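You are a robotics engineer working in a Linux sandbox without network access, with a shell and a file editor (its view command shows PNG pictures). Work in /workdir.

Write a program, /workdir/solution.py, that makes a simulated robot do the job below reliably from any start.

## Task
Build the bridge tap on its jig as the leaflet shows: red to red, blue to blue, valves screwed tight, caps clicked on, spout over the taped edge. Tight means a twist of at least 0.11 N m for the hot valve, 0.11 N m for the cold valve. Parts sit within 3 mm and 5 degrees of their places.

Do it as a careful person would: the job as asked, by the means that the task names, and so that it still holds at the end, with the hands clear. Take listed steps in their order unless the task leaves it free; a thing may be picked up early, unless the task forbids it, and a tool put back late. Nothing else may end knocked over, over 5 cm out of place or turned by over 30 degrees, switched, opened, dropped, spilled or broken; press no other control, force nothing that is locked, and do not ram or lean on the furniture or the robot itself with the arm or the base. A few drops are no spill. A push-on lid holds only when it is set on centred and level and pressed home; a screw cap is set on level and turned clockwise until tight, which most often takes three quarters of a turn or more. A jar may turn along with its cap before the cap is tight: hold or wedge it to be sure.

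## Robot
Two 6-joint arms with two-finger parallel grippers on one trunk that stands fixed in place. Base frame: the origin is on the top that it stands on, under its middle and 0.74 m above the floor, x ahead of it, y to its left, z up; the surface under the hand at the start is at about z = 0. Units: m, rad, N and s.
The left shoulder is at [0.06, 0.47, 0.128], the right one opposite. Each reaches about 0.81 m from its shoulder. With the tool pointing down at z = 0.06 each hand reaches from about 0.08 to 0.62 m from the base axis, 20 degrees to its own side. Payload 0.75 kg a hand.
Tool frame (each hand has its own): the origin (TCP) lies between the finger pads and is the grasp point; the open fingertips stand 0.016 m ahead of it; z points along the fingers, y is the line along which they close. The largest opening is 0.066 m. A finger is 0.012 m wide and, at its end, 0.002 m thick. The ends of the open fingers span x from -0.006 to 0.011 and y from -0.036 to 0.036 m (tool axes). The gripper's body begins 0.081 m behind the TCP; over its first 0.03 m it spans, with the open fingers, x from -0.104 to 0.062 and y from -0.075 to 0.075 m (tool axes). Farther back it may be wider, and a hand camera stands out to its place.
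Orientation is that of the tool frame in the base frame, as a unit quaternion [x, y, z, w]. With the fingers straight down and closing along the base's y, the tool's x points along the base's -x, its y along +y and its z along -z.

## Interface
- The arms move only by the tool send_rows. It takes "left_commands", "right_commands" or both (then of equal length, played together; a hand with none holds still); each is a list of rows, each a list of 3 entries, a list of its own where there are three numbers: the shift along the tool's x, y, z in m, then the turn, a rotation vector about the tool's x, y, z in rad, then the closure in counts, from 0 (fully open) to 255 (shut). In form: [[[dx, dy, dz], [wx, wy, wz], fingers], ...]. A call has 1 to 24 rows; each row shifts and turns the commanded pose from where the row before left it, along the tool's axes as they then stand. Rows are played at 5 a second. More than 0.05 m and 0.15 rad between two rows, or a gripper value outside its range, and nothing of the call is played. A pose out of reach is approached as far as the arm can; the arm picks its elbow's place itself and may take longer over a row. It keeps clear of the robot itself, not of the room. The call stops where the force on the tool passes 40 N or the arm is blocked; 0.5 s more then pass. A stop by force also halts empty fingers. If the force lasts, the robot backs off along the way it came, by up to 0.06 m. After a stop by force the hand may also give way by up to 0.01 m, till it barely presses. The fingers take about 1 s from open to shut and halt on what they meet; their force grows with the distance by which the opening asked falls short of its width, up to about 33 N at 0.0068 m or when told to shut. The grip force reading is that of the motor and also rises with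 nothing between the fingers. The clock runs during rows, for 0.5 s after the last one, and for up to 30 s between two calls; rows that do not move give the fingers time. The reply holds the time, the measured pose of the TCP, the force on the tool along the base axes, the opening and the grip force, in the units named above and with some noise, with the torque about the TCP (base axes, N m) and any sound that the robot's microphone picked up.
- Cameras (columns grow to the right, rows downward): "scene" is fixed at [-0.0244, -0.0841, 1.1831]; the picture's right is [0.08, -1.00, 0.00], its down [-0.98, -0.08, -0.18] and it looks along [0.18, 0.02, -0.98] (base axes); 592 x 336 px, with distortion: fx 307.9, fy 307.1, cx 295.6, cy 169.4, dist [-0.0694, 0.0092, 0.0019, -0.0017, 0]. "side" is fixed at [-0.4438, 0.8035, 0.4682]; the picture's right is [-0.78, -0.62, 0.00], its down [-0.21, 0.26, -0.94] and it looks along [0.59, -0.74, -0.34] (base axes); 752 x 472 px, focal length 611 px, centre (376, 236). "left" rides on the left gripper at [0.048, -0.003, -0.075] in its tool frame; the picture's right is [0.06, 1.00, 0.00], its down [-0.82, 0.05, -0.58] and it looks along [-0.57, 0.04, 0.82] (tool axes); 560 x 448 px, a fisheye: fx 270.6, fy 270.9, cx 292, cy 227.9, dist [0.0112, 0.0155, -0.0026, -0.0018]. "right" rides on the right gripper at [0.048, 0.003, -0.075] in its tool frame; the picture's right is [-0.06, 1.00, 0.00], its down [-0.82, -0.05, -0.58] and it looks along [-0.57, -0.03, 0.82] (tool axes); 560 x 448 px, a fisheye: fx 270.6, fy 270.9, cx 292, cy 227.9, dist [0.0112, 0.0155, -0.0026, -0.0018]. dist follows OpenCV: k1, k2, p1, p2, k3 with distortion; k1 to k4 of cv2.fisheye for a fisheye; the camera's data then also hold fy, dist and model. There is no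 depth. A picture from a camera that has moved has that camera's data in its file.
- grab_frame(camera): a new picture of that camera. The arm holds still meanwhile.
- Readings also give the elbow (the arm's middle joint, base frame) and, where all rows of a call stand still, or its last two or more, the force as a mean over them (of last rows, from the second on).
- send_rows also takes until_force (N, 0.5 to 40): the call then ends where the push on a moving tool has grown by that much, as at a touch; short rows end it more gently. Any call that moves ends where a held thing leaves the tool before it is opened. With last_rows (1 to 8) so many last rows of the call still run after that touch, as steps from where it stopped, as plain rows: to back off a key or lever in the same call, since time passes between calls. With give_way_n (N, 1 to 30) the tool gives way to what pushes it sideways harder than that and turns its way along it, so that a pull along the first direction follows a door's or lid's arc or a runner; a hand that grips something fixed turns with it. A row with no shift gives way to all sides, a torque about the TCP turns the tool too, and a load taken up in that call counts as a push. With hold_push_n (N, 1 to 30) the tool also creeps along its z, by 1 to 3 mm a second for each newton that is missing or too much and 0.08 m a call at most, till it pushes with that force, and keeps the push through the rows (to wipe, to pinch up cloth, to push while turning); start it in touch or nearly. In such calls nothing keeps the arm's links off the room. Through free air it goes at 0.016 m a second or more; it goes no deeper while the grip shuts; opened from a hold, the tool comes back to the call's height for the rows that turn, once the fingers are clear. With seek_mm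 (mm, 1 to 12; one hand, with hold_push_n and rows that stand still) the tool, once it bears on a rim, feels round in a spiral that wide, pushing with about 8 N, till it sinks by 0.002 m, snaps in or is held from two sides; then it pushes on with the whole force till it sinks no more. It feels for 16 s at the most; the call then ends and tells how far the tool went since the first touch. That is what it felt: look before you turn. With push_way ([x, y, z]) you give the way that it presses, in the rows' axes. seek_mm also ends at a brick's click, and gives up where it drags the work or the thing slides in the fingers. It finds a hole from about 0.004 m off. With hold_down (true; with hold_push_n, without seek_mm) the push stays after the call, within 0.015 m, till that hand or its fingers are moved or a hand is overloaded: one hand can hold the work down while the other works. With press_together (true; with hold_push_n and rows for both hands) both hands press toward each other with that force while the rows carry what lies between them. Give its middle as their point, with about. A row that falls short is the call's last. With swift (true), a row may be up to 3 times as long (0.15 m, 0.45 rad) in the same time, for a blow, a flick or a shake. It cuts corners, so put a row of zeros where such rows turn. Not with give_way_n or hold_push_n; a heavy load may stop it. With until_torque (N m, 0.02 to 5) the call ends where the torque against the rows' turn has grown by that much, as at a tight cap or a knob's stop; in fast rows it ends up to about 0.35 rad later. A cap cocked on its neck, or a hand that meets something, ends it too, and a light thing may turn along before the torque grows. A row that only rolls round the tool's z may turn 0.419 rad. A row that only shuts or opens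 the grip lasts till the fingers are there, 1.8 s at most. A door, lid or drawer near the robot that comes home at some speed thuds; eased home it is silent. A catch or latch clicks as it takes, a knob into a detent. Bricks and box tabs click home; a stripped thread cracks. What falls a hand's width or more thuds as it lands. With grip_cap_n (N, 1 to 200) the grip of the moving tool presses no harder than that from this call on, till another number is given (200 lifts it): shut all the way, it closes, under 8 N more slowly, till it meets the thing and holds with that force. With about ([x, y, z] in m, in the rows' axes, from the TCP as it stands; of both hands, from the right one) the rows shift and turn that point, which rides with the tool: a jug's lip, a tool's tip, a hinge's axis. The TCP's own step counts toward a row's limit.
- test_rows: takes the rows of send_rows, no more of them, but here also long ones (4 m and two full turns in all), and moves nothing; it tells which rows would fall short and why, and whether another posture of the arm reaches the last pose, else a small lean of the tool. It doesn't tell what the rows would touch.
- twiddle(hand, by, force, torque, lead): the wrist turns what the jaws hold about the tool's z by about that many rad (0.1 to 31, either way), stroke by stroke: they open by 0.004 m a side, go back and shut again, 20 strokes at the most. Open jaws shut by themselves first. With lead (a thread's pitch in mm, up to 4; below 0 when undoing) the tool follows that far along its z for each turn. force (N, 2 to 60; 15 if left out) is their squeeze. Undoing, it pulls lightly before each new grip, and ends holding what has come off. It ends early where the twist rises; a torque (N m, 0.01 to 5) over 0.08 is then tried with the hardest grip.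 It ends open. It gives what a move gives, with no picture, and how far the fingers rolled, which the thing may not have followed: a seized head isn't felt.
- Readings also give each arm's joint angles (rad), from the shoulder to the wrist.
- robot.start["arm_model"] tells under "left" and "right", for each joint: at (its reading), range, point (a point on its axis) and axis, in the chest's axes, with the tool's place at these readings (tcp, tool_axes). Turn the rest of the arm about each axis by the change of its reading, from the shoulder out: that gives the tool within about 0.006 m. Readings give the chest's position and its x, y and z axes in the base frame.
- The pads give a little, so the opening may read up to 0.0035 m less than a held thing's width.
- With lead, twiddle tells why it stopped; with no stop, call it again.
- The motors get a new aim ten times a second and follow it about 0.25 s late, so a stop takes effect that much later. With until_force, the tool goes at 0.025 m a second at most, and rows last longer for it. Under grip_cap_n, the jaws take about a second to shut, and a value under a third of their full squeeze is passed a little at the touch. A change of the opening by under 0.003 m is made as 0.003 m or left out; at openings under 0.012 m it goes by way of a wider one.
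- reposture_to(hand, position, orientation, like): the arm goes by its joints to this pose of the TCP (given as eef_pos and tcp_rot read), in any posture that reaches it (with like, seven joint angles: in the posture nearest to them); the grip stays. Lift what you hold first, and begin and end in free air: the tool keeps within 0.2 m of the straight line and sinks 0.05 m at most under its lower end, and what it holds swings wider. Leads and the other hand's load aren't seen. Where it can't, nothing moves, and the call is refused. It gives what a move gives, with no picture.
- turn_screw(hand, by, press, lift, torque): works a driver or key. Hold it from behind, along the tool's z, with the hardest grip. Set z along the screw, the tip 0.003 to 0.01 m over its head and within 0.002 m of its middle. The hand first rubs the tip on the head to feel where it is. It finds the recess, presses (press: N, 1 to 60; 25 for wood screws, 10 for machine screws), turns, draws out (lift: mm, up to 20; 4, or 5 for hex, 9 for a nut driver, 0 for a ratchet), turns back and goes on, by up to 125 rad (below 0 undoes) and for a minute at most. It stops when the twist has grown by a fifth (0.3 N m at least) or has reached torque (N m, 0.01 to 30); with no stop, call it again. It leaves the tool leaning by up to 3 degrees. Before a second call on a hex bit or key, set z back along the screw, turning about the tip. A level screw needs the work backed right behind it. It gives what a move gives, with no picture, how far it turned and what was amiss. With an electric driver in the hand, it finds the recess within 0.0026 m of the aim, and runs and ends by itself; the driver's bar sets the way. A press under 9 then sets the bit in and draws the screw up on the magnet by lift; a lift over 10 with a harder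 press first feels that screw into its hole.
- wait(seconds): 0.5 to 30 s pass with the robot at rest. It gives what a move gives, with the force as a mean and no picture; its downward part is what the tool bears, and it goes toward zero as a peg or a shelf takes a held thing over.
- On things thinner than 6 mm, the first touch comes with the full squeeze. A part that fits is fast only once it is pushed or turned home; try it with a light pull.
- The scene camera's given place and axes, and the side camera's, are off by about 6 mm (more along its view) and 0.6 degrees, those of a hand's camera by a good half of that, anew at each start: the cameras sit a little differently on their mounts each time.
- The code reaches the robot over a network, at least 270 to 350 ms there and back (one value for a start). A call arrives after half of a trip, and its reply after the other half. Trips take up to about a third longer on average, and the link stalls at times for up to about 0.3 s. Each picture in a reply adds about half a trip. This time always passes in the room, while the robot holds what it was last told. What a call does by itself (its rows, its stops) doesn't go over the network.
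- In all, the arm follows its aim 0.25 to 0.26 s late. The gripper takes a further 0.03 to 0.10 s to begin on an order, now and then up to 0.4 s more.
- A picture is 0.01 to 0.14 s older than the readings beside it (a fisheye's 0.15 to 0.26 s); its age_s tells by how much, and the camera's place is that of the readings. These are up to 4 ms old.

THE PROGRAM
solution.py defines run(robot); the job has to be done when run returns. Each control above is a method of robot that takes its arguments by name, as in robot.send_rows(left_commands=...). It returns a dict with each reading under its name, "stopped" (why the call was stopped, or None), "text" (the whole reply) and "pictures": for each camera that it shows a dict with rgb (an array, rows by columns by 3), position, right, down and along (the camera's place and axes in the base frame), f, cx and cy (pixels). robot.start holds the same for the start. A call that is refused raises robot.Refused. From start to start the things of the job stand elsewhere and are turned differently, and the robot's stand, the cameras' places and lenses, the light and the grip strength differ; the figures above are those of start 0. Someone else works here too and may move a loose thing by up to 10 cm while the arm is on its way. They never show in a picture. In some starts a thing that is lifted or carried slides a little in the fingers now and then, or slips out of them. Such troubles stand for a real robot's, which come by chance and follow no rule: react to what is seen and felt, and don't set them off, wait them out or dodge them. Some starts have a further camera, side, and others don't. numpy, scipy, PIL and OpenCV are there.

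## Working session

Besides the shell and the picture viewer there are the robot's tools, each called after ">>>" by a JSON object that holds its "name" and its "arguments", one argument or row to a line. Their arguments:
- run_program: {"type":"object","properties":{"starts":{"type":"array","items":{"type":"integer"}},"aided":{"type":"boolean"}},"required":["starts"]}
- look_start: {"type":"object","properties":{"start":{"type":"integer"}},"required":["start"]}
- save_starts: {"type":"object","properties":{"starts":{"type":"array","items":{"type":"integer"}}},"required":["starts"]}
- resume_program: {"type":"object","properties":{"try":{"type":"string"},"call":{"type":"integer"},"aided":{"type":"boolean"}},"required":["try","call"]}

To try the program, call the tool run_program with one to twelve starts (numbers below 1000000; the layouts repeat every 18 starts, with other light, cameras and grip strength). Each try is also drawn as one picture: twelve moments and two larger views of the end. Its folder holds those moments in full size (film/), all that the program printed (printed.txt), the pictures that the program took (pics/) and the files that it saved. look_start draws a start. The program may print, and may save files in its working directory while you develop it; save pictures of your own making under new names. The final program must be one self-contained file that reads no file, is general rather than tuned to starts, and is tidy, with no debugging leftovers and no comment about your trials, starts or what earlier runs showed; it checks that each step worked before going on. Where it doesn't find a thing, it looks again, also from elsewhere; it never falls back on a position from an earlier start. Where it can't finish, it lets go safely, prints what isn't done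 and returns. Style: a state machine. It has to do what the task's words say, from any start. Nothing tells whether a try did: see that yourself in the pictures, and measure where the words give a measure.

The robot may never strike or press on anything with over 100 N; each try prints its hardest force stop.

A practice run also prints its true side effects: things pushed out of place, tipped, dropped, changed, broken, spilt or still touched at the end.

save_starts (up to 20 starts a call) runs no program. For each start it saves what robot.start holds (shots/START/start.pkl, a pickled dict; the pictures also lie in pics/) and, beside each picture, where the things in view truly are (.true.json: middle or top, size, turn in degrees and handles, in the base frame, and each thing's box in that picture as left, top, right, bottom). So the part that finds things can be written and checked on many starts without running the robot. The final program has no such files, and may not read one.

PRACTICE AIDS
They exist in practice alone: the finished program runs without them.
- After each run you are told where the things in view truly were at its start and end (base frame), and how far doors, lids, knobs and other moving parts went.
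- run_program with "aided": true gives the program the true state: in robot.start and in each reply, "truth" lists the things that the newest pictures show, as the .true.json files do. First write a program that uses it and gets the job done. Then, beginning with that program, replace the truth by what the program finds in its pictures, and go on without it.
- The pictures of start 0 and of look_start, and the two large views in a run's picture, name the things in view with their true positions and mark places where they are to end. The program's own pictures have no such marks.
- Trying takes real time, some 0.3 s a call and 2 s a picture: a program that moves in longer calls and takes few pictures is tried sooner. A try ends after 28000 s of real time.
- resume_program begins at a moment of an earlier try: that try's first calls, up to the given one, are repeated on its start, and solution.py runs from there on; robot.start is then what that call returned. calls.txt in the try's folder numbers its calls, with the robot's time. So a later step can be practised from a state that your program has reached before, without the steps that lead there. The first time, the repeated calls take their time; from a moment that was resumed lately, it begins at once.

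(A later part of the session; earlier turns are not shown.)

```bash
cd /workdir; cat src/a_geometry.py src/b_shapes.py src/c_parts.py
```

```text
from functools import cached_property

import cv2
import numpy as np
from scipy.spatial import ConvexHull
from scipy.spatial.transform import Rotation

MM = 0.001
DEG = np.pi / 180
UP = np.array([0.0, 0.0, 1.0])


# ---------------------------------------------------------------- rigid motions

def turn(vector):
    return cv2.Rodrigues(np.asarray(vector, float))[0]


def turn_vector(rotation):
    return Rotation.from_matrix(rotation).as_rotvec()


def frame(place=(0, 0, 0), rotation=None):
    pose = np.eye(4)
    pose[:3, 3] = place
    if rotation is not None:
        pose[:3, :3] = rotation
    return pose


def shift(x=0.0, y=0.0, z=0.0):
    return frame((x, y, z))


def about_x(angle):
    return frame(rotation=turn((angle, 0, 0)))


def about_y(angle):
    return frame(rotation=turn((0, angle, 0)))


def about_z(angle):
    return frame(rotation=turn((0, 0, angle)))


def inverse(pose):
    return frame(-pose[:3, :3].T @ pose[:3, 3], pose[:3, :3].T)


def apply(pose, points):
    return np.asarray(points, float) @ pose[:3, :3].T + pose[:3, 3]


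def nudge(twist):
    """The pose of a twist: three shifts, then a rotation vector."""
    return frame(twist[:3], turn(twist[3:]))


def twist_of(pose):
    return np.concatenate([pose[:3, 3], turn_vector(pose[:3, :3])])


def carry(pose):
    """The matrix that rewrites a twist from a pose's own frame into its parent's."""
    rotation = pose[:3, :3]
    matrix = np.zeros((6, 6))
    matrix[:3, :3] = matrix[3:, 3:] = rotation
    matrix[:3, 3:] = np.cross(pose[:3, 3], rotation.T).T
    return matrix


def spread(shifts, turns):
    """A covariance from standard deviations in mm and degrees."""
    return np.diag(np.concatenate([np.ones(3) * shifts * MM, np.ones(3) * turns * DEG]) ** 2)


def unit(vector):
    vector = np.asarray(vector, float)
    return vector / np.maximum(np.linalg.norm(vector, axis=-1, keepdims=True), 1e-12)


def length(vector):
    return float(np.linalg.norm(vector))


def wrap(angle, period=2 * np.pi):
    return (angle + period / 2) % period - period / 2


def angle_between(a, b):
    return float(np.arccos(np.clip(unit(a) @ unit(b), -1, 1)))


def grid(xs, ys, pitch):
    return np.array([(x, y, 0.0) for x in np.arange(xs[0], xs[1] + MM, pitch) for y in np.arange(ys[0], ys[1] + MM, pitch)])


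def heading(pose):
    return float(np.arctan2(pose[1, 0], pose[0, 0]))


def lean_of(pose):
    return angle_between(pose[:3, 2], UP)


def spin_of(pose):
    """The turn about z of a pose that may lean a little."""
    return float(np.arctan2(pose[1, 0] - pose[0, 1], pose[0, 0] + pose[1, 1]))


# ---------------------------------------------------------------- solids and their visible edges

GAP = 0.15 * MM


class Lathe:
    """A solid of revolution. Its outline runs from the foot outward and up, as (radius, height, edge weight) in mm.

    A weight below 0 marks a smooth bend, which shows only where the line of sight grazes it."""

    def __init__(self, outline, pose=None, pitch=2.0, side=1.0):
        outline = np.array(outline, float)
        self.pose = np.eye(4) if pose is None else pose
        self.side = side
        radius, height = outline[:, 0] * MM, outline[:, 1] * MM
        self.r, self.z, self.dr, self.dz = radius[:-1], height[:-1], np.diff(radius), np.diff(height)
        self.normal = unit(np.stack([self.dz, -self.dr], 1))
        padded = np.vstack([self.normal[:1], self.normal, self.normal[-1:]])
        corner = unit(padded[:-1] + padded[1:])
        rims = []
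        for i in np.nonzero(outline[:, 2])[0]:
            count = max(12, 4 * int(1.5 * outline[i, 0] / pitch + 0.37))
            angle = (np.arange(count) + 0.5) * 2 * np.pi / count
            out = np.stack([np.cos(angle), np.sin(angle), 0 * angle], 1)
            rims.append(np.column_stack([out * radius[i] + UP * height[i], np.cross(UP, out),
                                         out * corner[i, 0] + UP * corner[i, 1], np.full(count, outline[i, 2]),
                                         *[out * face[0] + UP * face[1] for face in padded[i:i + 2]]]))
        self.rims = np.vstack(rims) if rims else np.zeros((0, 16))
        counts = (np.hypot(self.dr, self.dz) / (pitch * MM) + 0.37).astype(int) * (self.dz > 1e-9)
        self.band = np.repeat(np.arange(len(counts)), counts)
        self.along = np.concatenate([(np.arange(n) + 0.5) / max(n, 1) for n in counts])

    def edges(self, eye):
        """Rows of point, tangent, outward direction and weight: the rims, and the flanks as seen from the eye."""
        i = self.band
        r, z = self.r[i] + self.along * self.dr[i], self.z[i] + self.along * self.dz[i]
        nr, nz = self.normal[i].T
        cosine = (r - nz / nr * (eye[2] - z)) / max(np.hypot(eye[0], eye[1]), 1e-9)
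        rims, sight = self.rims[:, :10].copy(), eye - self.rims[:, :3]
        grazed = (self.rims[:, 10:13] * sight).sum(1) * (self.rims[:, 13:] * sight).sum(1) < 0
        rims[grazed, 9] = np.abs(rims[grazed, 9])
        rows = [rims]
        for sign in (1, -1):
            angle = np.arctan2(eye[1], eye[0]) + sign * np.arccos(np.clip(cosine, -1, 1))
            c, s = np.cos(angle), np.sin(angle)
            rows.append(np.column_stack([r * c, r * s, z, -nz * c, -nz * s, nr, nr * c, nr * s, nz,
                                         self.side * (np.abs(cosine) < 0.95)]))
        return np.vstack(rows)

    def hides(self, points, eye):
        d = eye - points
        flat = np.abs(self.dz) < 1e-9
        dd, pd = (d[:, :2] ** 2).sum(1)[:, None], (points[:, :2] * d[:, :2]).sum(1)[:, None]
        pp = (points[:, :2] ** 2).sum(1)[:, None]
        pz, dz = points[:, 2:], np.where(np.abs(d[:, 2:]) < 1e-9, 1e-9, d[:, 2:])
        t = (self.z[flat] - pz) / dz
        share = (np.sqrt(np.maximum(pp + 2 * pd * t + dd * t * t, 0)) - self.r[flat]) / self.dr[flat]
        hit = ((t > 0) & (t < 1) & (share >= 0) & (share <= 1)).any(1)
        slope = self.dr[~flat] / self.dz[~flat]
        r0, r1 = self.r[~flat] + slope * (pz - self.z[~flat]), slope * dz
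        a, b, c = dd - r1 * r1 + 1e-15, pd - r0 * r1, pp - r0 * r0
        square = b * b - a * c
        for sign in (1, -1):
            t = (-b + sign * np.sqrt(np.maximum(square, 0))) / a
            share = (pz + t * dz - self.z[~flat]) / self.dz[~flat]
            hit |= ((square > 0) & (t > 0) & (t < 1) & (share >= 0) & (share <= 1)).any(1)
        return hit


class Block:
    """The convex hull of some corners (mm), with those of its edges that show, as (corner, corner, weight)."""

    def __init__(self, corners, lines, pose=None, pitch=2.0):
        self.pose = np.eye(4) if pose is None else pose
        self.corners = np.array(corners, float) * MM
        planes = ConvexHull(self.corners).equations
        planes = planes[np.unique(planes.round(6), axis=0, return_index=True)[1]]
        self.normals, self.limits = planes[:, :3], -planes[:, 3]
        rows = []
        for i, j, weight in lines:
            start, end = self.corners[i], self.corners[j]
            depth = self.limits - self.normals @ (start + end) / 2
            way = unit(self.normals[depth < depth.min() + 1e-5].sum(0))
            count = int(length(end - start) / (pitch * MM) + 0.37) if weight else 0
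            rows += [[*(start + (end - start) * (k + 0.5) / count), *unit(end - start), *way, weight] for k in range(count)]
        self.rows = np.array(rows).reshape(-1, 10)

    def edges(self, eye):
        return self.rows.copy()

    def hides(self, points, eye):
        rate = (eye - points) @ self.normals.T + 1e-15
        t = (self.limits - points @ self.normals.T) / rate
        return np.where(rate < 0, t, 0).max(1).clip(0) < np.where(rate > 0, t, 1).min(1).clip(None, 1) - 1e-9


def prism(corners, low, high, pose=None, pitch=2.0, weights=(1, 1, 1), top=None):
    """A polygon drawn from one height to another; the weights are those of its foot, side and top edges."""
    n = len(corners)
    lines = [line for i in range(n) for line in ((i, (i + 1) % n, weights[0]), (i, n + i, weights[1]),
                                                 (n + i, n + (i + 1) % n, weights[2]))]
    return Block([(*c, low) for c in corners] + [(*c, high) for c in top or corners], lines, pose, pitch)


def rectangle(x, y, wide, deep):
    return [(x - wide / 2, y - deep / 2), (x + wide / 2, y - deep / 2), (x + wide / 2, y + deep / 2),
            (x - wide / 2, y + deep / 2)]


class Shape:
    """Solids that move as one."""

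    def __init__(self, solids):
        self.solids = [(solid, solid.pose, inverse(solid.pose)) for solid in solids]

    def joined(self, other, pose):
        both = Shape([])
        both.solids = self.solids + [(solid, pose @ place, back @ inverse(pose)) for solid, place, back in other.solids]
        return both

    def edges(self, eye):
        parts = []
        for solid, place, back in self.solids:
            rows = solid.edges(apply(back, eye))
            rows[:, :9] = (rows[:, :9].reshape(-1, 3) @ place[:3, :3].T).reshape(-1, 9)
            rows[:, :3] += place[:3, 3]
            parts.append(rows)
        return np.vstack(parts)

    def hides(self, points, eye):
        hidden = np.zeros(len(points), bool)
        for solid, _, back in self.solids:
            hidden[~hidden] = solid.hides(apply(back, points[~hidden]), apply(back, eye))
        return hidden

    def visible_edges(self, eye):
        rows = self.edges(eye)
        rows = rows[rows[:, 9] > 0]
        return rows[~self.hides(rows[:, :3] + GAP * rows[:, 6:9], eye)]


def box(x, y, z, pose=np.eye(4)):
    """An obstacle that spans these ranges (mm) in a frame."""
    low, high = np.array([x, y, z], float).T * MM
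    return pose @ frame((low + high) / 2), (high - low) / 2, False


def post(radius, low, high, pose=np.eye(4)):
    """A round obstacle (mm) about a frame's z."""
    return pose @ shift(z=(low + high) / 2 * MM), np.array([radius, radius, (high - low) / 2]) * MM, True


# ---------------------------------------------------------------- the things of the job (mm)

PEG_Y = 0.09
BOARD_TOP = 0.03
PARTS_BOARD_TOP = 0.022


def jig_shape():
    solids = [prism(rectangle(0, 0, 120, 300), 1.7, 30, pitch=6, weights=(0.3, 0.2, 0.5), top=rectangle(-0.4, 0, 119, 298.7))]
    for sign in (1, -1):
        solids.append(prism(rectangle(-45.9, sign * 90, 20, 44.1), 30, 30.1, pitch=3, weights=(0, 0, 1.5)))
        solids.append(Lathe([(7.3, 30, 0), (7.15, 30, 1), (7.15, 77.5, 0.5), (5.25, 80, 0.5), (0, 80, 0)],
                            shift(y=sign * PEG_Y), pitch=3))
    return Shape(solids)


def finger_shape(opening):
    """Both fingers, in the tool's frame."""
    corners = [(8.15, 0, 16), (-1.8, 0, 15.8), (-22.9, 5.4, -48), (19.5, 4.6, -38.4),
               (8.15, 1.85, 16), (-1.8, 1.85, 15.8), (-22.9, 22, -48), (19.5, 23.6, -38.4)]
    return Shape([Block([(x, sign * (y + opening / MM / 2), z) for x, y, z in corners],
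                        [(0, 1, 2), (1, 2, 1), (4, 7, 1), (0, 4, 1)], pitch=1.5) for sign in (1, -1)])


JIG = jig_shape()

JIG_PIECES = [box((-60, 60), (-150, 150), (0, 30)), box((-80, 80), (-10, 10), (0, 14)),
              post(7, 30, 80, shift(y=PEG_Y)), post(7, 30, 80, shift(y=-PEG_Y))]
TABLE_PIECES = [box((-1000, 1000), (-1000, 1000), (-500, 0))]
FIXED_PIECES = [box((735, 900), (-1000, 1000), (0, 1000)),
                post(52, 0, 45), post(30, 0, 110), box((-18, 18), (-18, 18), (0, 700), shift(z=0.08) @ about_y(-0.29))]
FOOT_PIECES = [post(102, -130, -50), box((-60, 60), (-60, 60), (-130, 45)), box((-190, 0), (-105, 105), (-130, -50))]

PARTS_BOARD = Shape([prism(rectangle(0, 0, 190, 140), 1, 22, pitch=6, weights=(0.4, 0.2, 0.6))]
                    + [Lathe([(7.71, 22, 0), (7.7, 22.05, 3), (0, 22.05, 0)], shift(x, -0.01)) for x in (-0.01, -0.065)])
PARTS_BOARD_PIECES = [box((-95, 95), (-70, 70), (0, 22)), post(7, 0, 50, shift(0.055, 0.04))]
SPOUT_ON_BOARD = shift(0.055, 0.04, 0.0225) @ about_z(-90 * DEG) @ about_y(3 * DEG)
LEAFLET_LEAN = about_y(30 * DEG)
LEAFLET = Shape([prism(rectangle(0.2, 0, 0.4, 424), 0, 302.5, LEAFLET_LEAN, pitch=10)])
LEAFLET_PIECES = [box((-4, 30), (-216, 216), (0, 308), LEAFLET_LEAN), box((110, 195), (-216, 216), (0, 180))]


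class Kind:
    """A kind of part. Its frame has its origin under the middle of its foot and z along the way that it goes on.

    Its clarity is the share of its edges that a picture shows as a rule; chrome mirrors what is round it.
    Its symmetry is the least turn about z that leaves it the same, in degrees; 0 for a round part.
    Its stances are the ways in which it can rest on the table, the usual one first.
    Its mark is a ring of points on it that are red or blue."""

    def __init__(self, name, clarity, solids, pieces, stances, symmetry=0, mark=None):
        self.name, self.clarity, self.shape, self.pieces, self.symmetry = name, clarity, Shape(solids), pieces, symmetry * DEG
        self.balls = np.vstack([rim_balls(piece) for piece in pieces])
        self.mark = mark
        self.height = self.balls[:, 2].max()
        self.middle = (self.balls[:, :3].min(0) + self.balls[:, :3].max(0)) / 2
        self.span = np.linalg.norm(self.balls[:, :3] - self.middle, axis=1).max()
        self.stances = [self.resting(stance) for stance in stances]

    def resting(self, attitude):
        """The pose with this attitude that touches the table and has the middle over the origin."""
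        return shift(*-apply(attitude, self.middle)[:2], -apply(attitude, self.balls[:, :3])[:, 2].min()) @ attitude

    def headings(self, stance, error):
        """So many turns of a stance about the vertical that one of them is off by no more than the error at the rim."""
        period = min(self.symmetry, np.pi) if abs(stance[2, 2]) > 0.9 else 2 * np.pi
        return np.arange(0, period + 1e-9, 2 * error / self.span)

    def toppled(self, pose):
        return self is not VALVE and lean_of(pose) > 45 * DEG


def rim_balls(piece):
    """Points along the rims of a round obstacle, as balls of no size."""
    pose, (radius, _, half), _ = piece
    angles = np.arange(0, 360, 45 if radius > 0.012 else 90) * DEG
    points = [(radius * np.cos(a), radius * np.sin(a), z) for z in np.linspace(-half, half, 2 + int(half / 0.02)) for a in angles]
    return np.column_stack([apply(pose, points), np.zeros(len(points))])


def circle(radius, height, pose=np.eye(4)):
    return apply(pose, [(radius * MM * np.cos(a), radius * MM * np.sin(a), height * MM) for a in np.arange(16) * np.pi / 8])


def tube(radius, low, high, pose, **options):
    return Lathe([(0, low, 0), (radius, low, 0), (radius, high, 0), (0, high, 0)], pose, **options)


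UPRIGHT, LYING, OVERTURNED = (about_y(angle * DEG) for angle in (0, 90, 180))
ARMS = [shift(z=0.008) @ about_z(k * 90 * DEG) @ about_y(90 * DEG) for k in range(4)]
PILLARS = [shift(y=PEG_Y), shift(y=-PEG_Y)]
BRIDGE = [shift(z=0.06) @ about_x(sign * 90 * DEG) for sign in (1, -1)]
BEND = [shift(0.0555, 0, 0.127) @ about_y((k + 0.5) * 18 * DEG) @ shift(-0.0553) for k in range(10)]
OUTLET = shift(0.111, 0, 0.127)
HEXAGON = [(11 * np.cos(a), 11 * np.sin(a)) for a in (np.arange(6) + 0.5) * 60 * DEG]

FLANGE = Kind("base flange", 0.76, [
    Lathe([(7.7, 0, 0), (25, 0, 0.6), (25, 8.7, 0.3), (23.3, 9.8, 0), (19.3, 11.4, 0), (16.45, 11.5, 0.3), (16.45, 16, 1),
           (7.7, 16, 2), (7.7, 0.01, 0)])],
    [post(25, 0, 10), post(16.5, 10, 16)], [UPRIGHT, OVERTURNED])
BODY = Kind("tap body", 0.7, [
    *[Lathe([(0, 0, 0), (16, 0, 0.6), (16, 4, 0), (14.45, 12, 0), (14.45, 42, 0), (16, 48, 0), (16, 76, 1.5), (16, 88, 1.5),
             (16, 95, 0.6), (8.65, 95, 1.5), (8.65, 75, 0), (0, 75, 0)], pose, pitch=3, side=0.6) for pose in PILLARS],
    *[tube(9, 12, 76, pose, pitch=4, side=0.6) for pose in BRIDGE],
    Lathe([(0, 48, 0), (15.45, 48, 0.5), (15.45, 85, 0.5), (7.8, 85, 1), (7.8, 103, 1), (7.8, 113, 1), (7.8, 120.5, 0),
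           (6.3, 122, 1), (0, 122, 0)])],
    [*[post(16, 0, 95, pose) for pose in PILLARS], post(9, -74, 74, BRIDGE[0]), post(15.5, 48, 85), post(8, 85, 122)],
    [UPRIGHT, LYING], 360, circle(15, 82, PILLARS[0]))
VALVE = Kind("valve", 0.66, [
    Lathe([(0, 0, 0), (6, 0, 0.5), (7, 1.1, 0.3), (7, 16, 0), (0, 16, 0)]), prism(HEXAGON, 16, 28, weights=(1, 0.6, 1)),
    Lathe([(0, 28, 0), (8.6, 28, 1), (8.6, 33.6, 1), (3.9, 33.6, 0.5), (3.9, 61.4, 0), (3.3, 62, 1), (0, 62, 0)])],
    [post(7.5, 0, 16), post(9.5, 16, 34), post(4, 34, 62)], [LYING], mark=circle(8.3, 31))
SHROUD = Kind("valve shroud", 0.72, [
    Lathe([(12.7, 0, 1), (16, 0, 0.8), (16, 15.1, -0.3), (14.3, 19.8, 0), (10.8, 22.8, 0), (4.35, 23, 3), (4.35, 22.5, 0),
           (12.7, 14, 0), (12.7, 0.01, 0)])],
    [post(16, 0, 23)], [UPRIGHT, OVERTURNED, LYING])
HANDLE = Kind("cross handle", 0.54, [
    Lathe([(4.2, 0, 0), (10.4, 0, 0.5), (10.4, 14.3, 0), (9.45, 16, 1), (4.2, 16, 2.5), (4.2, 0.01, 0)], side=0.5),
    *[Lathe([(0, 8, 0), (3.45, 8, 0), (3.45, 18.6, 0), (5.5, 22.6, 0), (5.5, 26.1, 0), (2.8, 29, 0.3), (0, 29, 0)], pose, 1.5)
      for pose in ARMS]],
    [post(10.5, 0, 16), *[post(4.5, 16, 29, pose) for pose in ARMS]], [UPRIGHT, OVERTURNED], 90)
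CAP = Kind("index cap", 0.8, [Lathe([(0, 0, 0), (9.35, 0, 1), (9.35, 10.4, 0.5), (6.3, 13.2, 0), (0, 14, 0)], pitch=1.5)],
           [post(9.5, 0, 14)], [UPRIGHT, OVERTURNED, LYING], mark=circle(5, 7))
RING = Kind("bearing ring", 0.8, [Lathe([(8.85, 0, 0), (15.55, 0, 0.4), (15.55, 9, 1), (8.85, 9, 1), (8.85, 0.01, 0)], side=0.4)],
            [post(15.5, 0, 9)], [UPRIGHT])
SPOUT = Kind("spout", 0.7, [
    Lathe([(0, 0, 0), (14.55, 0, 0.7), (14.55, 36, 0.4), (10.5, 43.5, 0.3), (10.5, 127, 0), (0, 127, 0)], pitch=3),
    *[tube(10.5, -8.8, 8.8, pose, pitch=4) for pose in BEND],
    Lathe([(0, -28.5, 0), (11.8, -28.5, 0.7), (11.8, -14.6, 0.5), (10.5, -14.6, 0), (10.5, 0, 0), (0, 0, 0)], OUTLET, 3)],
    [post(14.5, 0, 40), post(10.5, 40, 127), *[post(11, -10, 10, pose) for pose in BEND], post(12, -29, 0, OUTLET)],
    [about_x(90 * DEG), about_x(-90 * DEG)], 360)
SMALL_KINDS = [FLANGE, VALVE, SHROUD, HANDLE, CAP, RING]


class Step:
    """One line of the leaflet: a part and its seat in the jig's frame.

    The part meets what takes it at the entry height above its seat, and slides down to the rest height (mm)."""

    def __init__(self, kind, end, height, entry, rest=0, marked=False, yaw=0):
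        self.kind, self.colour = kind, end if marked else None
        self.name = f"{kind.name} ({end})" if end else kind.name
        self.seat = shift(0, {"red": PEG_Y, "blue": -PEG_Y, None: 0}[end], height * MM) @ about_z(yaw * DEG)
        self.entry, self.rest = entry * MM, rest * MM
        self.part, self.fast, self.done, self.troubles, self.moves = None, False, False, 0, 0


def leaflet_steps():
    ends = ("red", "blue")
    return [*[Step(FLANGE, end, 30, 50) for end in ends], Step(BODY, None, 46, 34),
            *[Step(VALVE, end, 125, 16, 6, marked=True) for end in ends], *[Step(SHROUD, end, 141, 46) for end in ends],
            *[Step(HANDLE, end, 164, 23) for end in ends], *[Step(CAP, end, 180, 7, 2, marked=True) for end in ends],
            Step(RING, None, 131, 37), Step(SPOUT, None, 140, 28, yaw=180)]


class Part:
    """A part that has been seen, and how plainly. One that is not sure still needs a close look."""

    def __init__(self, kind, pose, colour=None, merit=1.0):
        self.kind, self.pose, self.colour, self.merit, self.sure = kind, pose, colour, merit, False

    @property
    def middle(self):
        return apply(self.pose, self.kind.middle)

    def clashes(self, other):
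        """Whether two sightings cannot both be true."""
        small, large = sorted((self, other), key=lambda part: part.kind.span)
        room = Room()
        room.put(large, large.kind.pieces, large.pose)
        return room.gaps(np.append(small.middle, 0)[None, None])[0] < 0 or length(self.middle - other.middle) < 0.018
```

```bash
cd /workdir; cat src/d_vision.py src/h_sight.py src/i_grasp.py
```

```text
# ---------------------------------------------------------------- pictures, and fitting shapes to them

EDGE_FLOOR = 0.014
DIRECTIONS = 8


class View:
    """One picture with its lens."""

    def __init__(self, picture):
        self.rgb = np.ascontiguousarray(picture["rgb"])
        self.height, self.width = self.rgb.shape[:2]
        self.focal = np.array([picture["f"], picture.get("fy", picture["f"])], float)
        self.centre = np.array([picture["cx"], picture["cy"]], float)
        self.fisheye = picture.get("model") == "fisheye"
        self.dist = np.array(picture.get("dist", np.zeros(5)), float)
        axes = np.array([picture["right"], picture["down"], picture["along"]], float).T
        self.told = frame(picture["position"], Rotation.from_matrix(axes).as_matrix())
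        self.pose = self.told
        pixels = self.rgb[::4, ::4].reshape(-1, 3)
        self.ground = np.median(pixels[pixels[:, 1] >= np.percentile(pixels[:, 1], 50)], axis=0).astype(np.float32) + 1
        self.colour = cv2.GaussianBlur(self.rgb.astype(np.float32), (0, 0), 0.7) / self.ground
        red, green, blue = cv2.split(self.colour)
        self.tones = cv2.merge([(red + 2 * green + blue) / 4, 1.2 * (red - green), 0.7 * (green - blue)])
        rows, columns = np.mgrid[:self.height, :self.width]
        self.usable = (np.minimum(rows, self.height - 1 - rows) > 2) & (np.minimum(columns, self.width - 1 - columns) > 2)
        if self.fisheye:
            self.usable &= np.hypot(columns - self.centre[0], rows - self.centre[1]) < 285
        self.screens = []

    def project(self, points):
        """Pixels of points in the camera's frame."""
        k = self.dist
        if self.fisheye:
            r = np.maximum(np.hypot(points[..., 0], points[..., 1]), 1e-12)
            t = np.arctan2(r, points[..., 2])
            tt = t * t
            plane = points[..., :2] * (t * (1 + tt * (k[0] + tt * (k[1] + tt * (k[2] + tt * k[3])))) / r)[..., None]
        else:
            x, y = np.moveaxis(points[..., :2] / np.maximum(points[..., 2:], 1e-3), -1, 0)
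            rr = np.minimum(x * x + y * y, 3)
            gain = 1 + rr * (k[0] + rr * (k[1] + rr * k[4]))
            plane = np.stack([x * gain + 2 * k[2] * x * y + k[3] * (rr + 2 * x * x),
                              y * gain + 2 * k[3] * x * y + k[2] * (rr + 2 * y * y)], -1)
        return plane * self.focal + self.centre

    def ray(self, pixel):
        """The direction of a pixel in the camera's frame."""
        wanted = (np.asarray(pixel, float) - self.centre) / self.focal
        guess = wanted.copy()
        for _ in range(6):
            size = np.maximum(np.linalg.norm(guess, axis=-1, keepdims=True), 1e-9)
            way = np.concatenate([guess, size / np.tan(size) if self.fisheye else np.ones_like(size)], -1)
            guess = guess + wanted - (self.project(way) - self.centre) / self.focal
        return unit(way)

    def sees(self, pixels):
        index = np.rint(pixels).astype(int)
        return self.usable[index[..., 1].clip(0, self.height - 1), index[..., 0].clip(0, self.width - 1)]

    def sample(self, image, pixels):
        pixels = pixels.astype(np.float32)
        return cv2.remap(image, pixels[..., 0], pixels[..., 1], cv2.INTER_LINEAR, borderMode=cv2.BORDER_REPLICATE)

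    def pixels_of(self, points):
        """Pixels of points in the base frame."""
        return self.project(apply(inverse(self.pose), points))

    def shows(self, points):
        """Which points in the base frame are in the picture and not behind the fingers."""
        shown = self.sees(self.pixels_of(points))
        for screen, place in self.screens:
            back = inverse(self.pose @ place)
            shown &= ~screen.hides(apply(back, points), apply(back, self.pose[:3, 3]))
        return shown

    def pixel_size(self, point):
        return length(point - self.pose[:3, 3]) / self.focal[0]

    @cached_property
    def responses(self):
        """How much each pixel looks like an edge, for each of a few directions."""
        gx, gy = (cv2.Scharr(self.tones, -1, *order, scale=1 / 32) for order in ((1, 0), (0, 1)))
        xx, xy, yy = (gx * gx).sum(2), (gx * gy).sum(2), (gy * gy).sum(2)
        angles = np.arange(DIRECTIONS) * np.pi / DIRECTIONS
        across = [np.sqrt(np.maximum(c * c * xx + 2 * c * s * xy + s * s * yy, 0))
                  for c, s in zip(np.cos(angles).tolist(), np.sin(angles).tolist())]
        clear = [np.maximum(across[i] - across[(i + DIRECTIONS // 2) % DIRECTIONS], 0) ** 2 for i in range(DIRECTIONS)]
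        return [np.where(self.usable, level / (level + (1.5 * EDGE_FLOOR) ** 2), np.float32(0.2)) for level in clear]

    @cached_property
    def sharp(self):
        """The pixels that lie on clear edges."""
        return (np.max(self.responses, axis=0) > 0.7).astype(np.float32)

    def tint(self, points):
        """How red (above 0) or blue (below 0) the most coloured of some points in the base frame are."""
        red, green, blue = self.sample(self.colour, self.pixels_of(points)[None])[0].T
        weight = self.shows(points) / (red + green + blue + 1e-3)
        return float(np.sort((red - green) * weight)[-3].clip(0) - np.sort((blue - green) * weight)[-3].clip(0))


class Contour:
    """The edge points of a shape that a view should show, with the shape at a pose in the camera's frame."""

    def __init__(self, view, shape, pose, screens=()):
        rows = shape.visible_edges(inverse(pose)[:3, 3])
        seen = apply(pose, rows[:, :3])
        pixels = view.project(seen)
        tangent = view.project(seen + 1e-4 * rows[:, 3:6] @ pose[:3, :3].T) - pixels
        scale = 1e-4 * view.focal[0] / np.linalg.norm(seen, axis=1)
        keep = view.sees(pixels) & (np.linalg.norm(tangent, axis=1) > 0.15 * scale)
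        self.share = keep.sum() / max(len(keep), 1)
        for screen, place in screens:
            back = inverse(place)
            lifted = apply(back @ pose, rows[:, :3] + GAP * rows[:, 6:9])
            keep[keep] = ~screen.hides(lifted[keep], back[:3, 3])
        self.points, self.pixels, self.weights = rows[keep, :3], pixels[keep], rows[keep, 9]
        self.tangents = unit(tangent[keep])
        self.normals = self.tangents[:, ::-1] * [1, -1]

    def nearest_edges(self, view, reach):
        """For each point, the offset of the likeliest edge across it and how clear that edge is (0 to 1)."""
        steps = np.arange(-np.ceil(reach) - 1.5, np.ceil(reach) + 1.75, 0.5)
        line = self.pixels[:, None] + steps[:, None] * self.normals[:, None]
        left, middle, right = (view.sample(view.tones, line + k * self.tangents[:, None]) for k in (-1, 0, 1))
        tones = (left + middle + right) / 3
        across = np.linalg.norm(tones[:, 2:] - tones[:, :-2], axis=2)
        along = np.linalg.norm(right - left, axis=2)[:, 1:-1] / 2
        before, here, after = across[:, :-2], across[:, 1:-1], across[:, 2:]
        offsets = steps[2:-2] + 0.25 * (before - after) / np.minimum(before - 2 * here + after, -1e-9)
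        clear = np.maximum(here - along[:, 1:-1], 0)
        level = clear ** 2 / (clear ** 2 + EDGE_FLOOR ** 2) * (here >= before) * (here > after) * view.sees(line[:, 2:-2])
        offsets = np.where(level > 0, offsets, reach)
        best = (level * (clear + 1e-9) ** 0.25 * np.exp(-np.square(offsets / reach))).argmax(1)
        index = np.arange(len(best))
        return offsets[index, best], level[index, best]


class Fit:
    """A shape's pose in the camera's frame, how well the edges agree (0 to 1), and what the picture alone fixes."""

    def __init__(self, pose, score=0.0, count=0, information=None, surprise=0.0):
        self.pose, self.score, self.count, self.surprise = pose, score, count, surprise
        self.information = np.zeros((6, 6)) if information is None else information


def fit_shape(view, shape, guess, doubt, start=None, reaches=(4, 2.5, 1.5, 1.2), screens=()):
    """Moves a shape onto the picture's edges; doubt is the covariance of the guess, in the shape's own frame."""
    pose = guess if start is None else start
    prior = np.linalg.inv(doubt)
    for reach in reaches:
        contour = Contour(view, shape, pose, screens)
        if len(contour.points) < 12:
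            return Fit(pose)
        offsets, level = contour.nearest_edges(view, reach)
        seen = apply(pose, contour.points)
        slope = np.stack([((view.project(seen + 1e-5 * axis) - contour.pixels) * contour.normals).sum(1) / 1e-5
                          for axis in pose[:3, :3].T], 1)
        jacobian = np.hstack([slope, np.cross(contour.points, slope)])
        strayed = twist_of(inverse(guess) @ pose)
        step = np.zeros(6)
        for width in (1.0, 0.6, 0.4, 0.4):
            error = offsets - jacobian @ step
            weights = contour.weights * level / (1 + np.square(error / (width * reach))) ** 2
            information = (jacobian.T * weights) @ jacobian
            step = np.linalg.solve(information + prior, (jacobian.T * weights) @ offsets - prior @ strayed)
        pose = pose @ nudge(step)
    agree = level * np.exp(-0.5 * np.square((offsets - jacobian @ step) / 0.7))
    strayed = twist_of(inverse(guess) @ pose)
    return Fit(pose, float(agree @ contour.weights / contour.weights.sum()), len(agree), information,
               float(np.sqrt(strayed @ prior @ strayed)))


def slide_shape(view, shape, pose, radius, peaks=1, screens=()):
    """Slides a shape's outline over the picture; gives the best scores, each with the pose swung to that place."""
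    contour = Contour(view, shape, pose, screens)
    if len(contour.points) < 12:
        return []
    radius = int(radius)
    total = np.zeros((2 * radius + 1, 2 * radius + 1), np.float32)
    bins = np.rint(np.arctan2(contour.normals[:, 1], contour.normals[:, 0]) / np.pi * DIRECTIONS).astype(int) % DIRECTIONS
    chosen = np.unique(np.linspace(0, len(bins) - 1, 160).astype(int))
    for i in chosen:
        x, y = np.rint(contour.pixels[i]).tolist()
        total += float(contour.weights[i]) * cv2.getRectSubPix(view.responses[bins[i]], total.shape, (x, y))
    total /= contour.weights[chosen].sum()
    middle = contour.pixels.mean(0)
    found = []
    for _ in range(peaks):
        y, x = np.unravel_index(total.argmax(), total.shape)
        old, new = view.ray(np.array([middle, middle + [x - radius, y - radius]]))
        found.append((float(total[y, x]), frame(rotation=turn(np.cross(old, new))) @ pose))
        total[max(y - 3, 0):y + 4, max(x - 3, 0):x + 4] = 0
    return found


# ---------------------------------------------------------------- measuring a part whose place is roughly known

def doubt_about(pivot, pose, shifts, turns):
    """A covariance in a shape's own frame, from standard deviations along and about the axes of a pivot."""
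    matrix = carry(inverse(pose) @ pivot)
    return matrix @ spread(np.array(shifts), np.array(turns)) @ matrix.T


def search_shape(view, shape, guess, doubt, radius, starts=None, screens=()):
    """The best fit of a shape near a guess in the camera's frame, sliding it up to so many pixels first."""
    screens = [*view.screens, *screens]
    hits = [hit for start in starts or [guess] for hit in slide_shape(view, shape, start, radius, 2, screens)]
    fits = [fit_shape(view, shape, guess, doubt, start, (5, 3.5, 2.5, 1.5, 1.2), screens)
            for _, start in sorted(hits, key=lambda hit: -hit[0])[:3]]
    return max(fits, key=lambda fit: fit.score - 0.004 * fit.surprise ** 2, default=Fit(guess))


def sight_resting(view, part, stray=8):
    """Fits a part that rests on the table or on its board; gives its pose in the base frame and the fit."""
    kind, back = part.kind, inverse(view.pose)
    pivot = frame(apply(part.pose, kind.middle))
    lean, rise = (4, 2) if kind.toppled(part.pose) or kind in (VALVE, SPOUT) else (0.3, 0.7)
    doubt = doubt_about(pivot, part.pose, (stray, stray, rise), (lean, lean, 8))
    yaws = np.array([-2, -1, 0, 1, 2] if kind.symmetry or lean > 1 else [0]) * 0.004 / kind.span
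    starts = [back @ pivot @ about_z(yaw) @ inverse(pivot) @ part.pose for yaw in yaws]
    fit = search_shape(view, kind.shape, back @ part.pose, doubt, 2.5 * stray * MM / view.pixel_size(part.middle), starts)
    return view.pose @ fit.pose, fit


def sight_held(view, hand, kind, held, screens):
    """Fits the part between the fingers, where it may have slid or swung; gives its pose in the tool's frame and the fit."""
    back, down, fits = inverse(hand.mount), -hand.pose[2, :3] * [1, 0, 1], []
    for slid in (0, 0.006, 0.012):
        guess = frame(slid * down) @ held
        doubt = doubt_about(frame(PINCH), guess, (2.5, 0.6, 2.5), (1.5, 5, 3))
        starts = [back @ frame(PINCH) @ about_y(angle * DEG) @ frame(-PINCH) @ guess for angle in (-10, -5, 0, 5, 10)]
        fits.append(search_shape(view, kind.shape, back @ guess, doubt, 18, starts, screens))
    fit = max(fits, key=lambda fit: fit.score - 0.004 * fit.surprise ** 2 + 0.04 * (fit is fits[0]))
    return hand.mount @ fit.pose, fit


def sight_assembly(view, shape, pose, site, screens=()):
    """Fits the jig with what is on it; gives its pose in the base frame as seen from here, and the fit."""
    doubt = doubt_about(site, pose, (1.2, 1.2, 0.8), (0.15, 0.15, 0.15))
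    fit = search_shape(view, shape, inverse(view.pose) @ pose, doubt, 6, screens=screens)
    return view.pose @ fit.pose, fit


def sight_seated(view, kind, seat, rises, screens):
    """Fits a part that is on its seat, or stuck above it by one of the rises; gives its pose in the base frame and the fit."""
    back = inverse(view.pose)
    yaws = {VALVE: (-20, 0, 20), HANDLE: range(-40, 45, 10), SPOUT: range(-12, 13, 4)}.get(kind, (0,))
    doubt = doubt_about(seat, seat, (0.7, 0.7, 4), (2, 2, 0.5 if kind is BODY else 10))
    fits = [search_shape(view, kind.shape, back @ shift(z=rise) @ seat, doubt, 4,
                         [back @ shift(z=rise) @ seat @ about_z(yaw * DEG) for yaw in yaws], screens) for rise in rises]
    fit = max(fits, key=lambda fit: fit.score - 0.004 * fit.surprise ** 2 + 0.08 * (fit is fits[0]))
    return view.pose @ fit.pose, fit


# ---------------------------------------------------------------- choosing a hand, a grasp and a way

PINCH = np.array([0.0032, 0.0, 0.012])
PLAY_ROOMS = {0.015: 0.0, 0.008: 1.0, 0.004: 3.0}
STAND_OFF = 0.045
RELAY_PRICE, DEAD_END_PRICE = 3.0, 40.0
HEAVY_REACH = 0.47


class Pinch:
    """A way to hold a part: across its axis, at a height where it is that wide (mm).

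    The fingers come from one of the azimuths, tilted off the axis by one of the tilts, each of which has a price.
    Putting the part on its seat with this hold has a further price.
    The grips are the tool's poses in the part's frame, by tilt, by the side that the camera is on, and by azimuth."""

    def __init__(self, height, width, tilts, azimuths=range(0, 360, 15), seating=0.0):
        self.height, self.width, self.seating = height * MM, width * MM, seating
        self.prices = np.array(list(tilts.values()))[:, None] + [0, 0.3]
        places = {tilt: UP * MM * (height + 4 * (height < 12) * np.sin(tilt * DEG) * np.sign(90 - tilt)) for tilt in tilts}
        self.grips = np.array([[[tool_pose(place, azimuth * DEG, tilt * DEG, roll) @ frame(-PINCH) for azimuth in azimuths]
                                for roll in (0, np.pi)] for tilt, place in places.items()])


FLAT_TILTS = {0: 0.0, 10: 0.1, 20: 0.5, 30: 1.5, 40: 4.0}
TOPPLED_TILTS = {40: 0.5, 45: 0.0, 50: 0.3, 90: 0.0, 130: 0.3, 135: 0.0, 140: 0.5, 170: 0.1}
PINCHES = {
    FLANGE: [Pinch(6, 50, FLAT_TILTS)],
    BODY: [Pinch(75, 31, {0: 0.0, 10: 0.1, 20: 0.3, 30: 0.7, 40: 2.0, 50: 3.5})],
    VALVE: [Pinch(23, 21, {45: 0.0, 55: 0.3, 65: 1.0, 90: 0.0, 105: 0.3, 120: 0.6, 135: 1.0}),
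            Pinch(46, 7.8, {60: 4.0, 75: 3.5, 90: 3.0, 105: 3.5, 120: 4.0}, range(0, 360, 8), np.inf)],
    SHROUD: [Pinch(9, 32, FLAT_TILTS)],
    HANDLE: [Pinch(8.5, 21, {0: 0.0, 10: 0.1, 20: 1.5}, range(45, 360, 90))],
    CAP: [Pinch(7, 19, FLAT_TILTS)],
    RING: [Pinch(6, 31, FLAT_TILTS)],
    SPOUT: [Pinch(52, 21, {45: 1.0, 55: 0.3, 65: 0.0, 75: 0.0}, range(0, 360, 10))]}
RIGHTING_PINCHES = {
    FLANGE: Pinch(5, 50, TOPPLED_TILTS, seating=8), BODY: Pinch(79, 31, TOPPLED_TILTS, seating=8),
    SHROUD: Pinch(9, 32, TOPPLED_TILTS, seating=8), CAP: Pinch(7, 19, TOPPLED_TILTS, seating=8),
    SPOUT: Pinch(105, 21, {45: 0.6, 55: 0.2, 65: 0.0, 75: 0.0, 90: 0.0}, (90, 270))}


def grasp_prices(hand, part, pinch, pose, rise=0.04, hosts=()):
    """Prices by play room and grip for a part at a pose, from which it is lifted by the rise; infinite where it won't do."""
    room = hand.room
    tools = pose @ pinch.grips.reshape(-1, 4, 4)
    joints = hand.joints_for(np.array([tools, shift(z=rise) @ tools, tools @ shift(z=-STAND_OFF)]))
    margin = joint_margin(joints).min(0)
    good = np.nonzero((margin > 0.01) & (tools[:, 2, 2] < -0.2) & (np.ptp(joints, axis=0).max(1) < 0.8))[0]
    alone = Room()
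    alone.put(part, part.kind.pieces, pose)
    good = good[hand.gaps(joints[0, good], pinch.width + max(PLAY_ROOMS), room=alone) > 0]
    prices = np.full((len(PLAY_ROOMS), len(tools)), np.inf)
    strain = (part.kind is BODY) * np.square((wrist_reach(joints[0]) - HEAVY_REACH).clip(0) / 0.035)
    for k, (play_room, extra) in enumerate(PLAY_ROOMS.items()):
        opening, clear = pinch.width + play_room, good
        for i in (0, 2):
            clear = clear[hand.gaps(joints[i, clear], opening, without=[part]) > 0]
        gaps = np.min([hand.gaps(joints[i, clear], opening, without=(part, "table", *hosts)) for i in (0, 1)], axis=0)
        prices[k, clear] = (2.5 * np.exp(-margin[clear] / 0.12) + 3 * np.exp(-gaps / 0.006) + np.where(gaps > 0, extra, np.inf)
                            + np.abs(joints[0, clear]) @ [0, 0, 0, 0.2, 0, 0.1] + 12 * np.square(tools[clear, 2, 1])
                            + strain[clear])
        if prices.min() < 2:
            break
    return prices.reshape(-1, *pinch.grips.shape[:3])


class Move:
    """One hand takes a part with one grip and sets it at a goal; the part's symmetry makes that the other grip there."""

    def __init__(self, hand, kind, pinch, taking, setting, goal, final=True):
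        start, end = taking.min(0), setting.min(0)
        if kind.symmetry == 2 * np.pi:
            start = end = np.maximum(start, end)
        totals = start.min(2) + end.min(2) + pinch.prices
        index = np.unravel_index(totals.argmin(), totals.shape)
        first, last = (*index, start[index].argmin()), (*index, end[index].argmin())
        self.hand, self.pinch, self.goal, self.price, self.final = hand, pinch, goal, totals[index], final
        self.grip, self.goal_grip = pinch.grips[first], pinch.grips[last]
        self.opening, self.goal_opening = (pinch.width + list(PLAY_ROOMS)[prices[(slice(None), *at)].argmin()]
                                           for prices, at in ((taking, first), (setting, last)))


def cheapest(moves):
    return min(moves, key=lambda move: move.price)


def resting_poses(part):
    """Ways to set a part down on the table; a toppled one may stay so."""
    kind = part.kind
    stances = [stance for stance in kind.stances if kind.toppled(part.pose) or not kind.toppled(stance)]
    turns = [range(0, 360 if abs(stance[2, 2]) < 0.5 else max(round(kind.symmetry / DEG), 1), 45) for stance in stances]
    return [about_z(yaw * DEG) @ stance for stance, yaws in zip(stances, turns) for yaw in yaws]


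def free_spots(room, part):
    """Poses on the table with room all round, those between the arms first."""
    poses = np.array([frame(spot) @ rest for spot in grid((0.1, 0.52), (-0.35, 0.35), 0.035)
                      for rest in resting_poses(part)]).reshape(-1, 4, 4)
    points = part.kind.balls[:, :3] @ poses[:, :3, :3].transpose(0, 2, 1) + poses[:, None, :3, 3]
    gaps = room.gaps(np.dstack([points, np.zeros(points.shape[:2])]), (part, "table"))
    far = np.hypot(poses[:, 0, 3] - 0.06, np.abs(poses[:, 1, 3]) + 0.47)
    return [poses[i] for i in np.argsort(far - 2 * gaps) if gaps[i] > 0.022]


def over(pose, seat, reach=0.012):
    return length(pose[:2, 3] - seat[:2, 3]) < reach


def plan_move(hands, part, seat, entry, hosts):
    """The next move for a part: onto its seat, or else to a spot from which a hand can bring it there."""
    kind, near = part.kind, hosts if over(part.pose, seat) else ()
    pinches = PINCHES[kind] + ([RIGHTING_PINCHES[kind]] if kind.toppled(part.pose) and kind in RIGHTING_PINCHES else [])
    taking = {(hand, pinch): grasp_prices(hand, part, pinch, part.pose, hosts=near) for hand in hands for pinch in pinches}
    seating = {(hand, pinch): grasp_prices(hand, part, pinch, seat, entry + 0.03, hosts) + pinch.seating
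               for hand, pinch in taking if np.isfinite(pinch.seating)}

    def onto_seat(prices):
        return cheapest(Move(hand, kind, pinch, prices[hand, pinch], seating[hand, pinch], seat) for hand, pinch in seating)

    best = onto_seat(taking)
    least = RELAY_PRICE + sum(min((prices.min((0, 3)) + pinch.prices).min() for (_, pinch), prices in table.items())
                              for table in (taking, seating))
    ways = [way for way, prices in taking.items() if np.isfinite(prices).any()]
    for count, spot in enumerate(free_spots(hands[0].room, part)[:400] if best.price > least + 1 else ()):
        there = {(hand, pinch): grasp_prices(hand, part, pinch, spot) for hand, pinch in {*ways, *seating}}
        first = cheapest(Move(hand, kind, pinch, taking[hand, pinch], there[hand, pinch], spot, False) for hand, pinch in ways)
        first.price += RELAY_PRICE + min(onto_seat(there).price, DEAD_END_PRICE)
        best = cheapest([best, first])
        if best.price < least + 1.5 + 0.03 * count:
            break
    if not np.isfinite(best.price):
        raise Trouble(f"no hand can bring the {kind.name} to its place")
    return best


def plan_descent(hands, place, opening):
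    """A hand that reaches a place with its fingers straight down, its pose there, and a shift that takes it clear."""
    plans = []
    for hand in hands:
        outward = np.arctan2(*(place - hand.linkage.shoulder)[1::-1])
        for swing in (0, -25 * DEG, 25 * DEG):
            goal = tool_pose(place, outward + swing)
            for back, up in ((0, 0.055), (0.02, 0.05), (0.04, 0.04), (0.05, 0.025), (0.06, 0.012)):
                way_out = frame(turn(UP * (outward + swing)) @ [-back, 0, up])
                path = hand.line(shift(z=0.006) @ goal, way_out @ goal, 0.005)
                margin, gap = joint_margin(path).min(), hand.gaps(path, opening).min()
                if margin > 0 and gap > 0:
                    plans.append((min(margin, 0.3) + 10 * min(gap, 0.005) - back - 0.1 * abs(swing), hand, goal, way_out))
    if not plans:
        raise Trouble("no hand reaches the part from above")
    return max(plans, key=lambda plan: plan[0])[1:]
```

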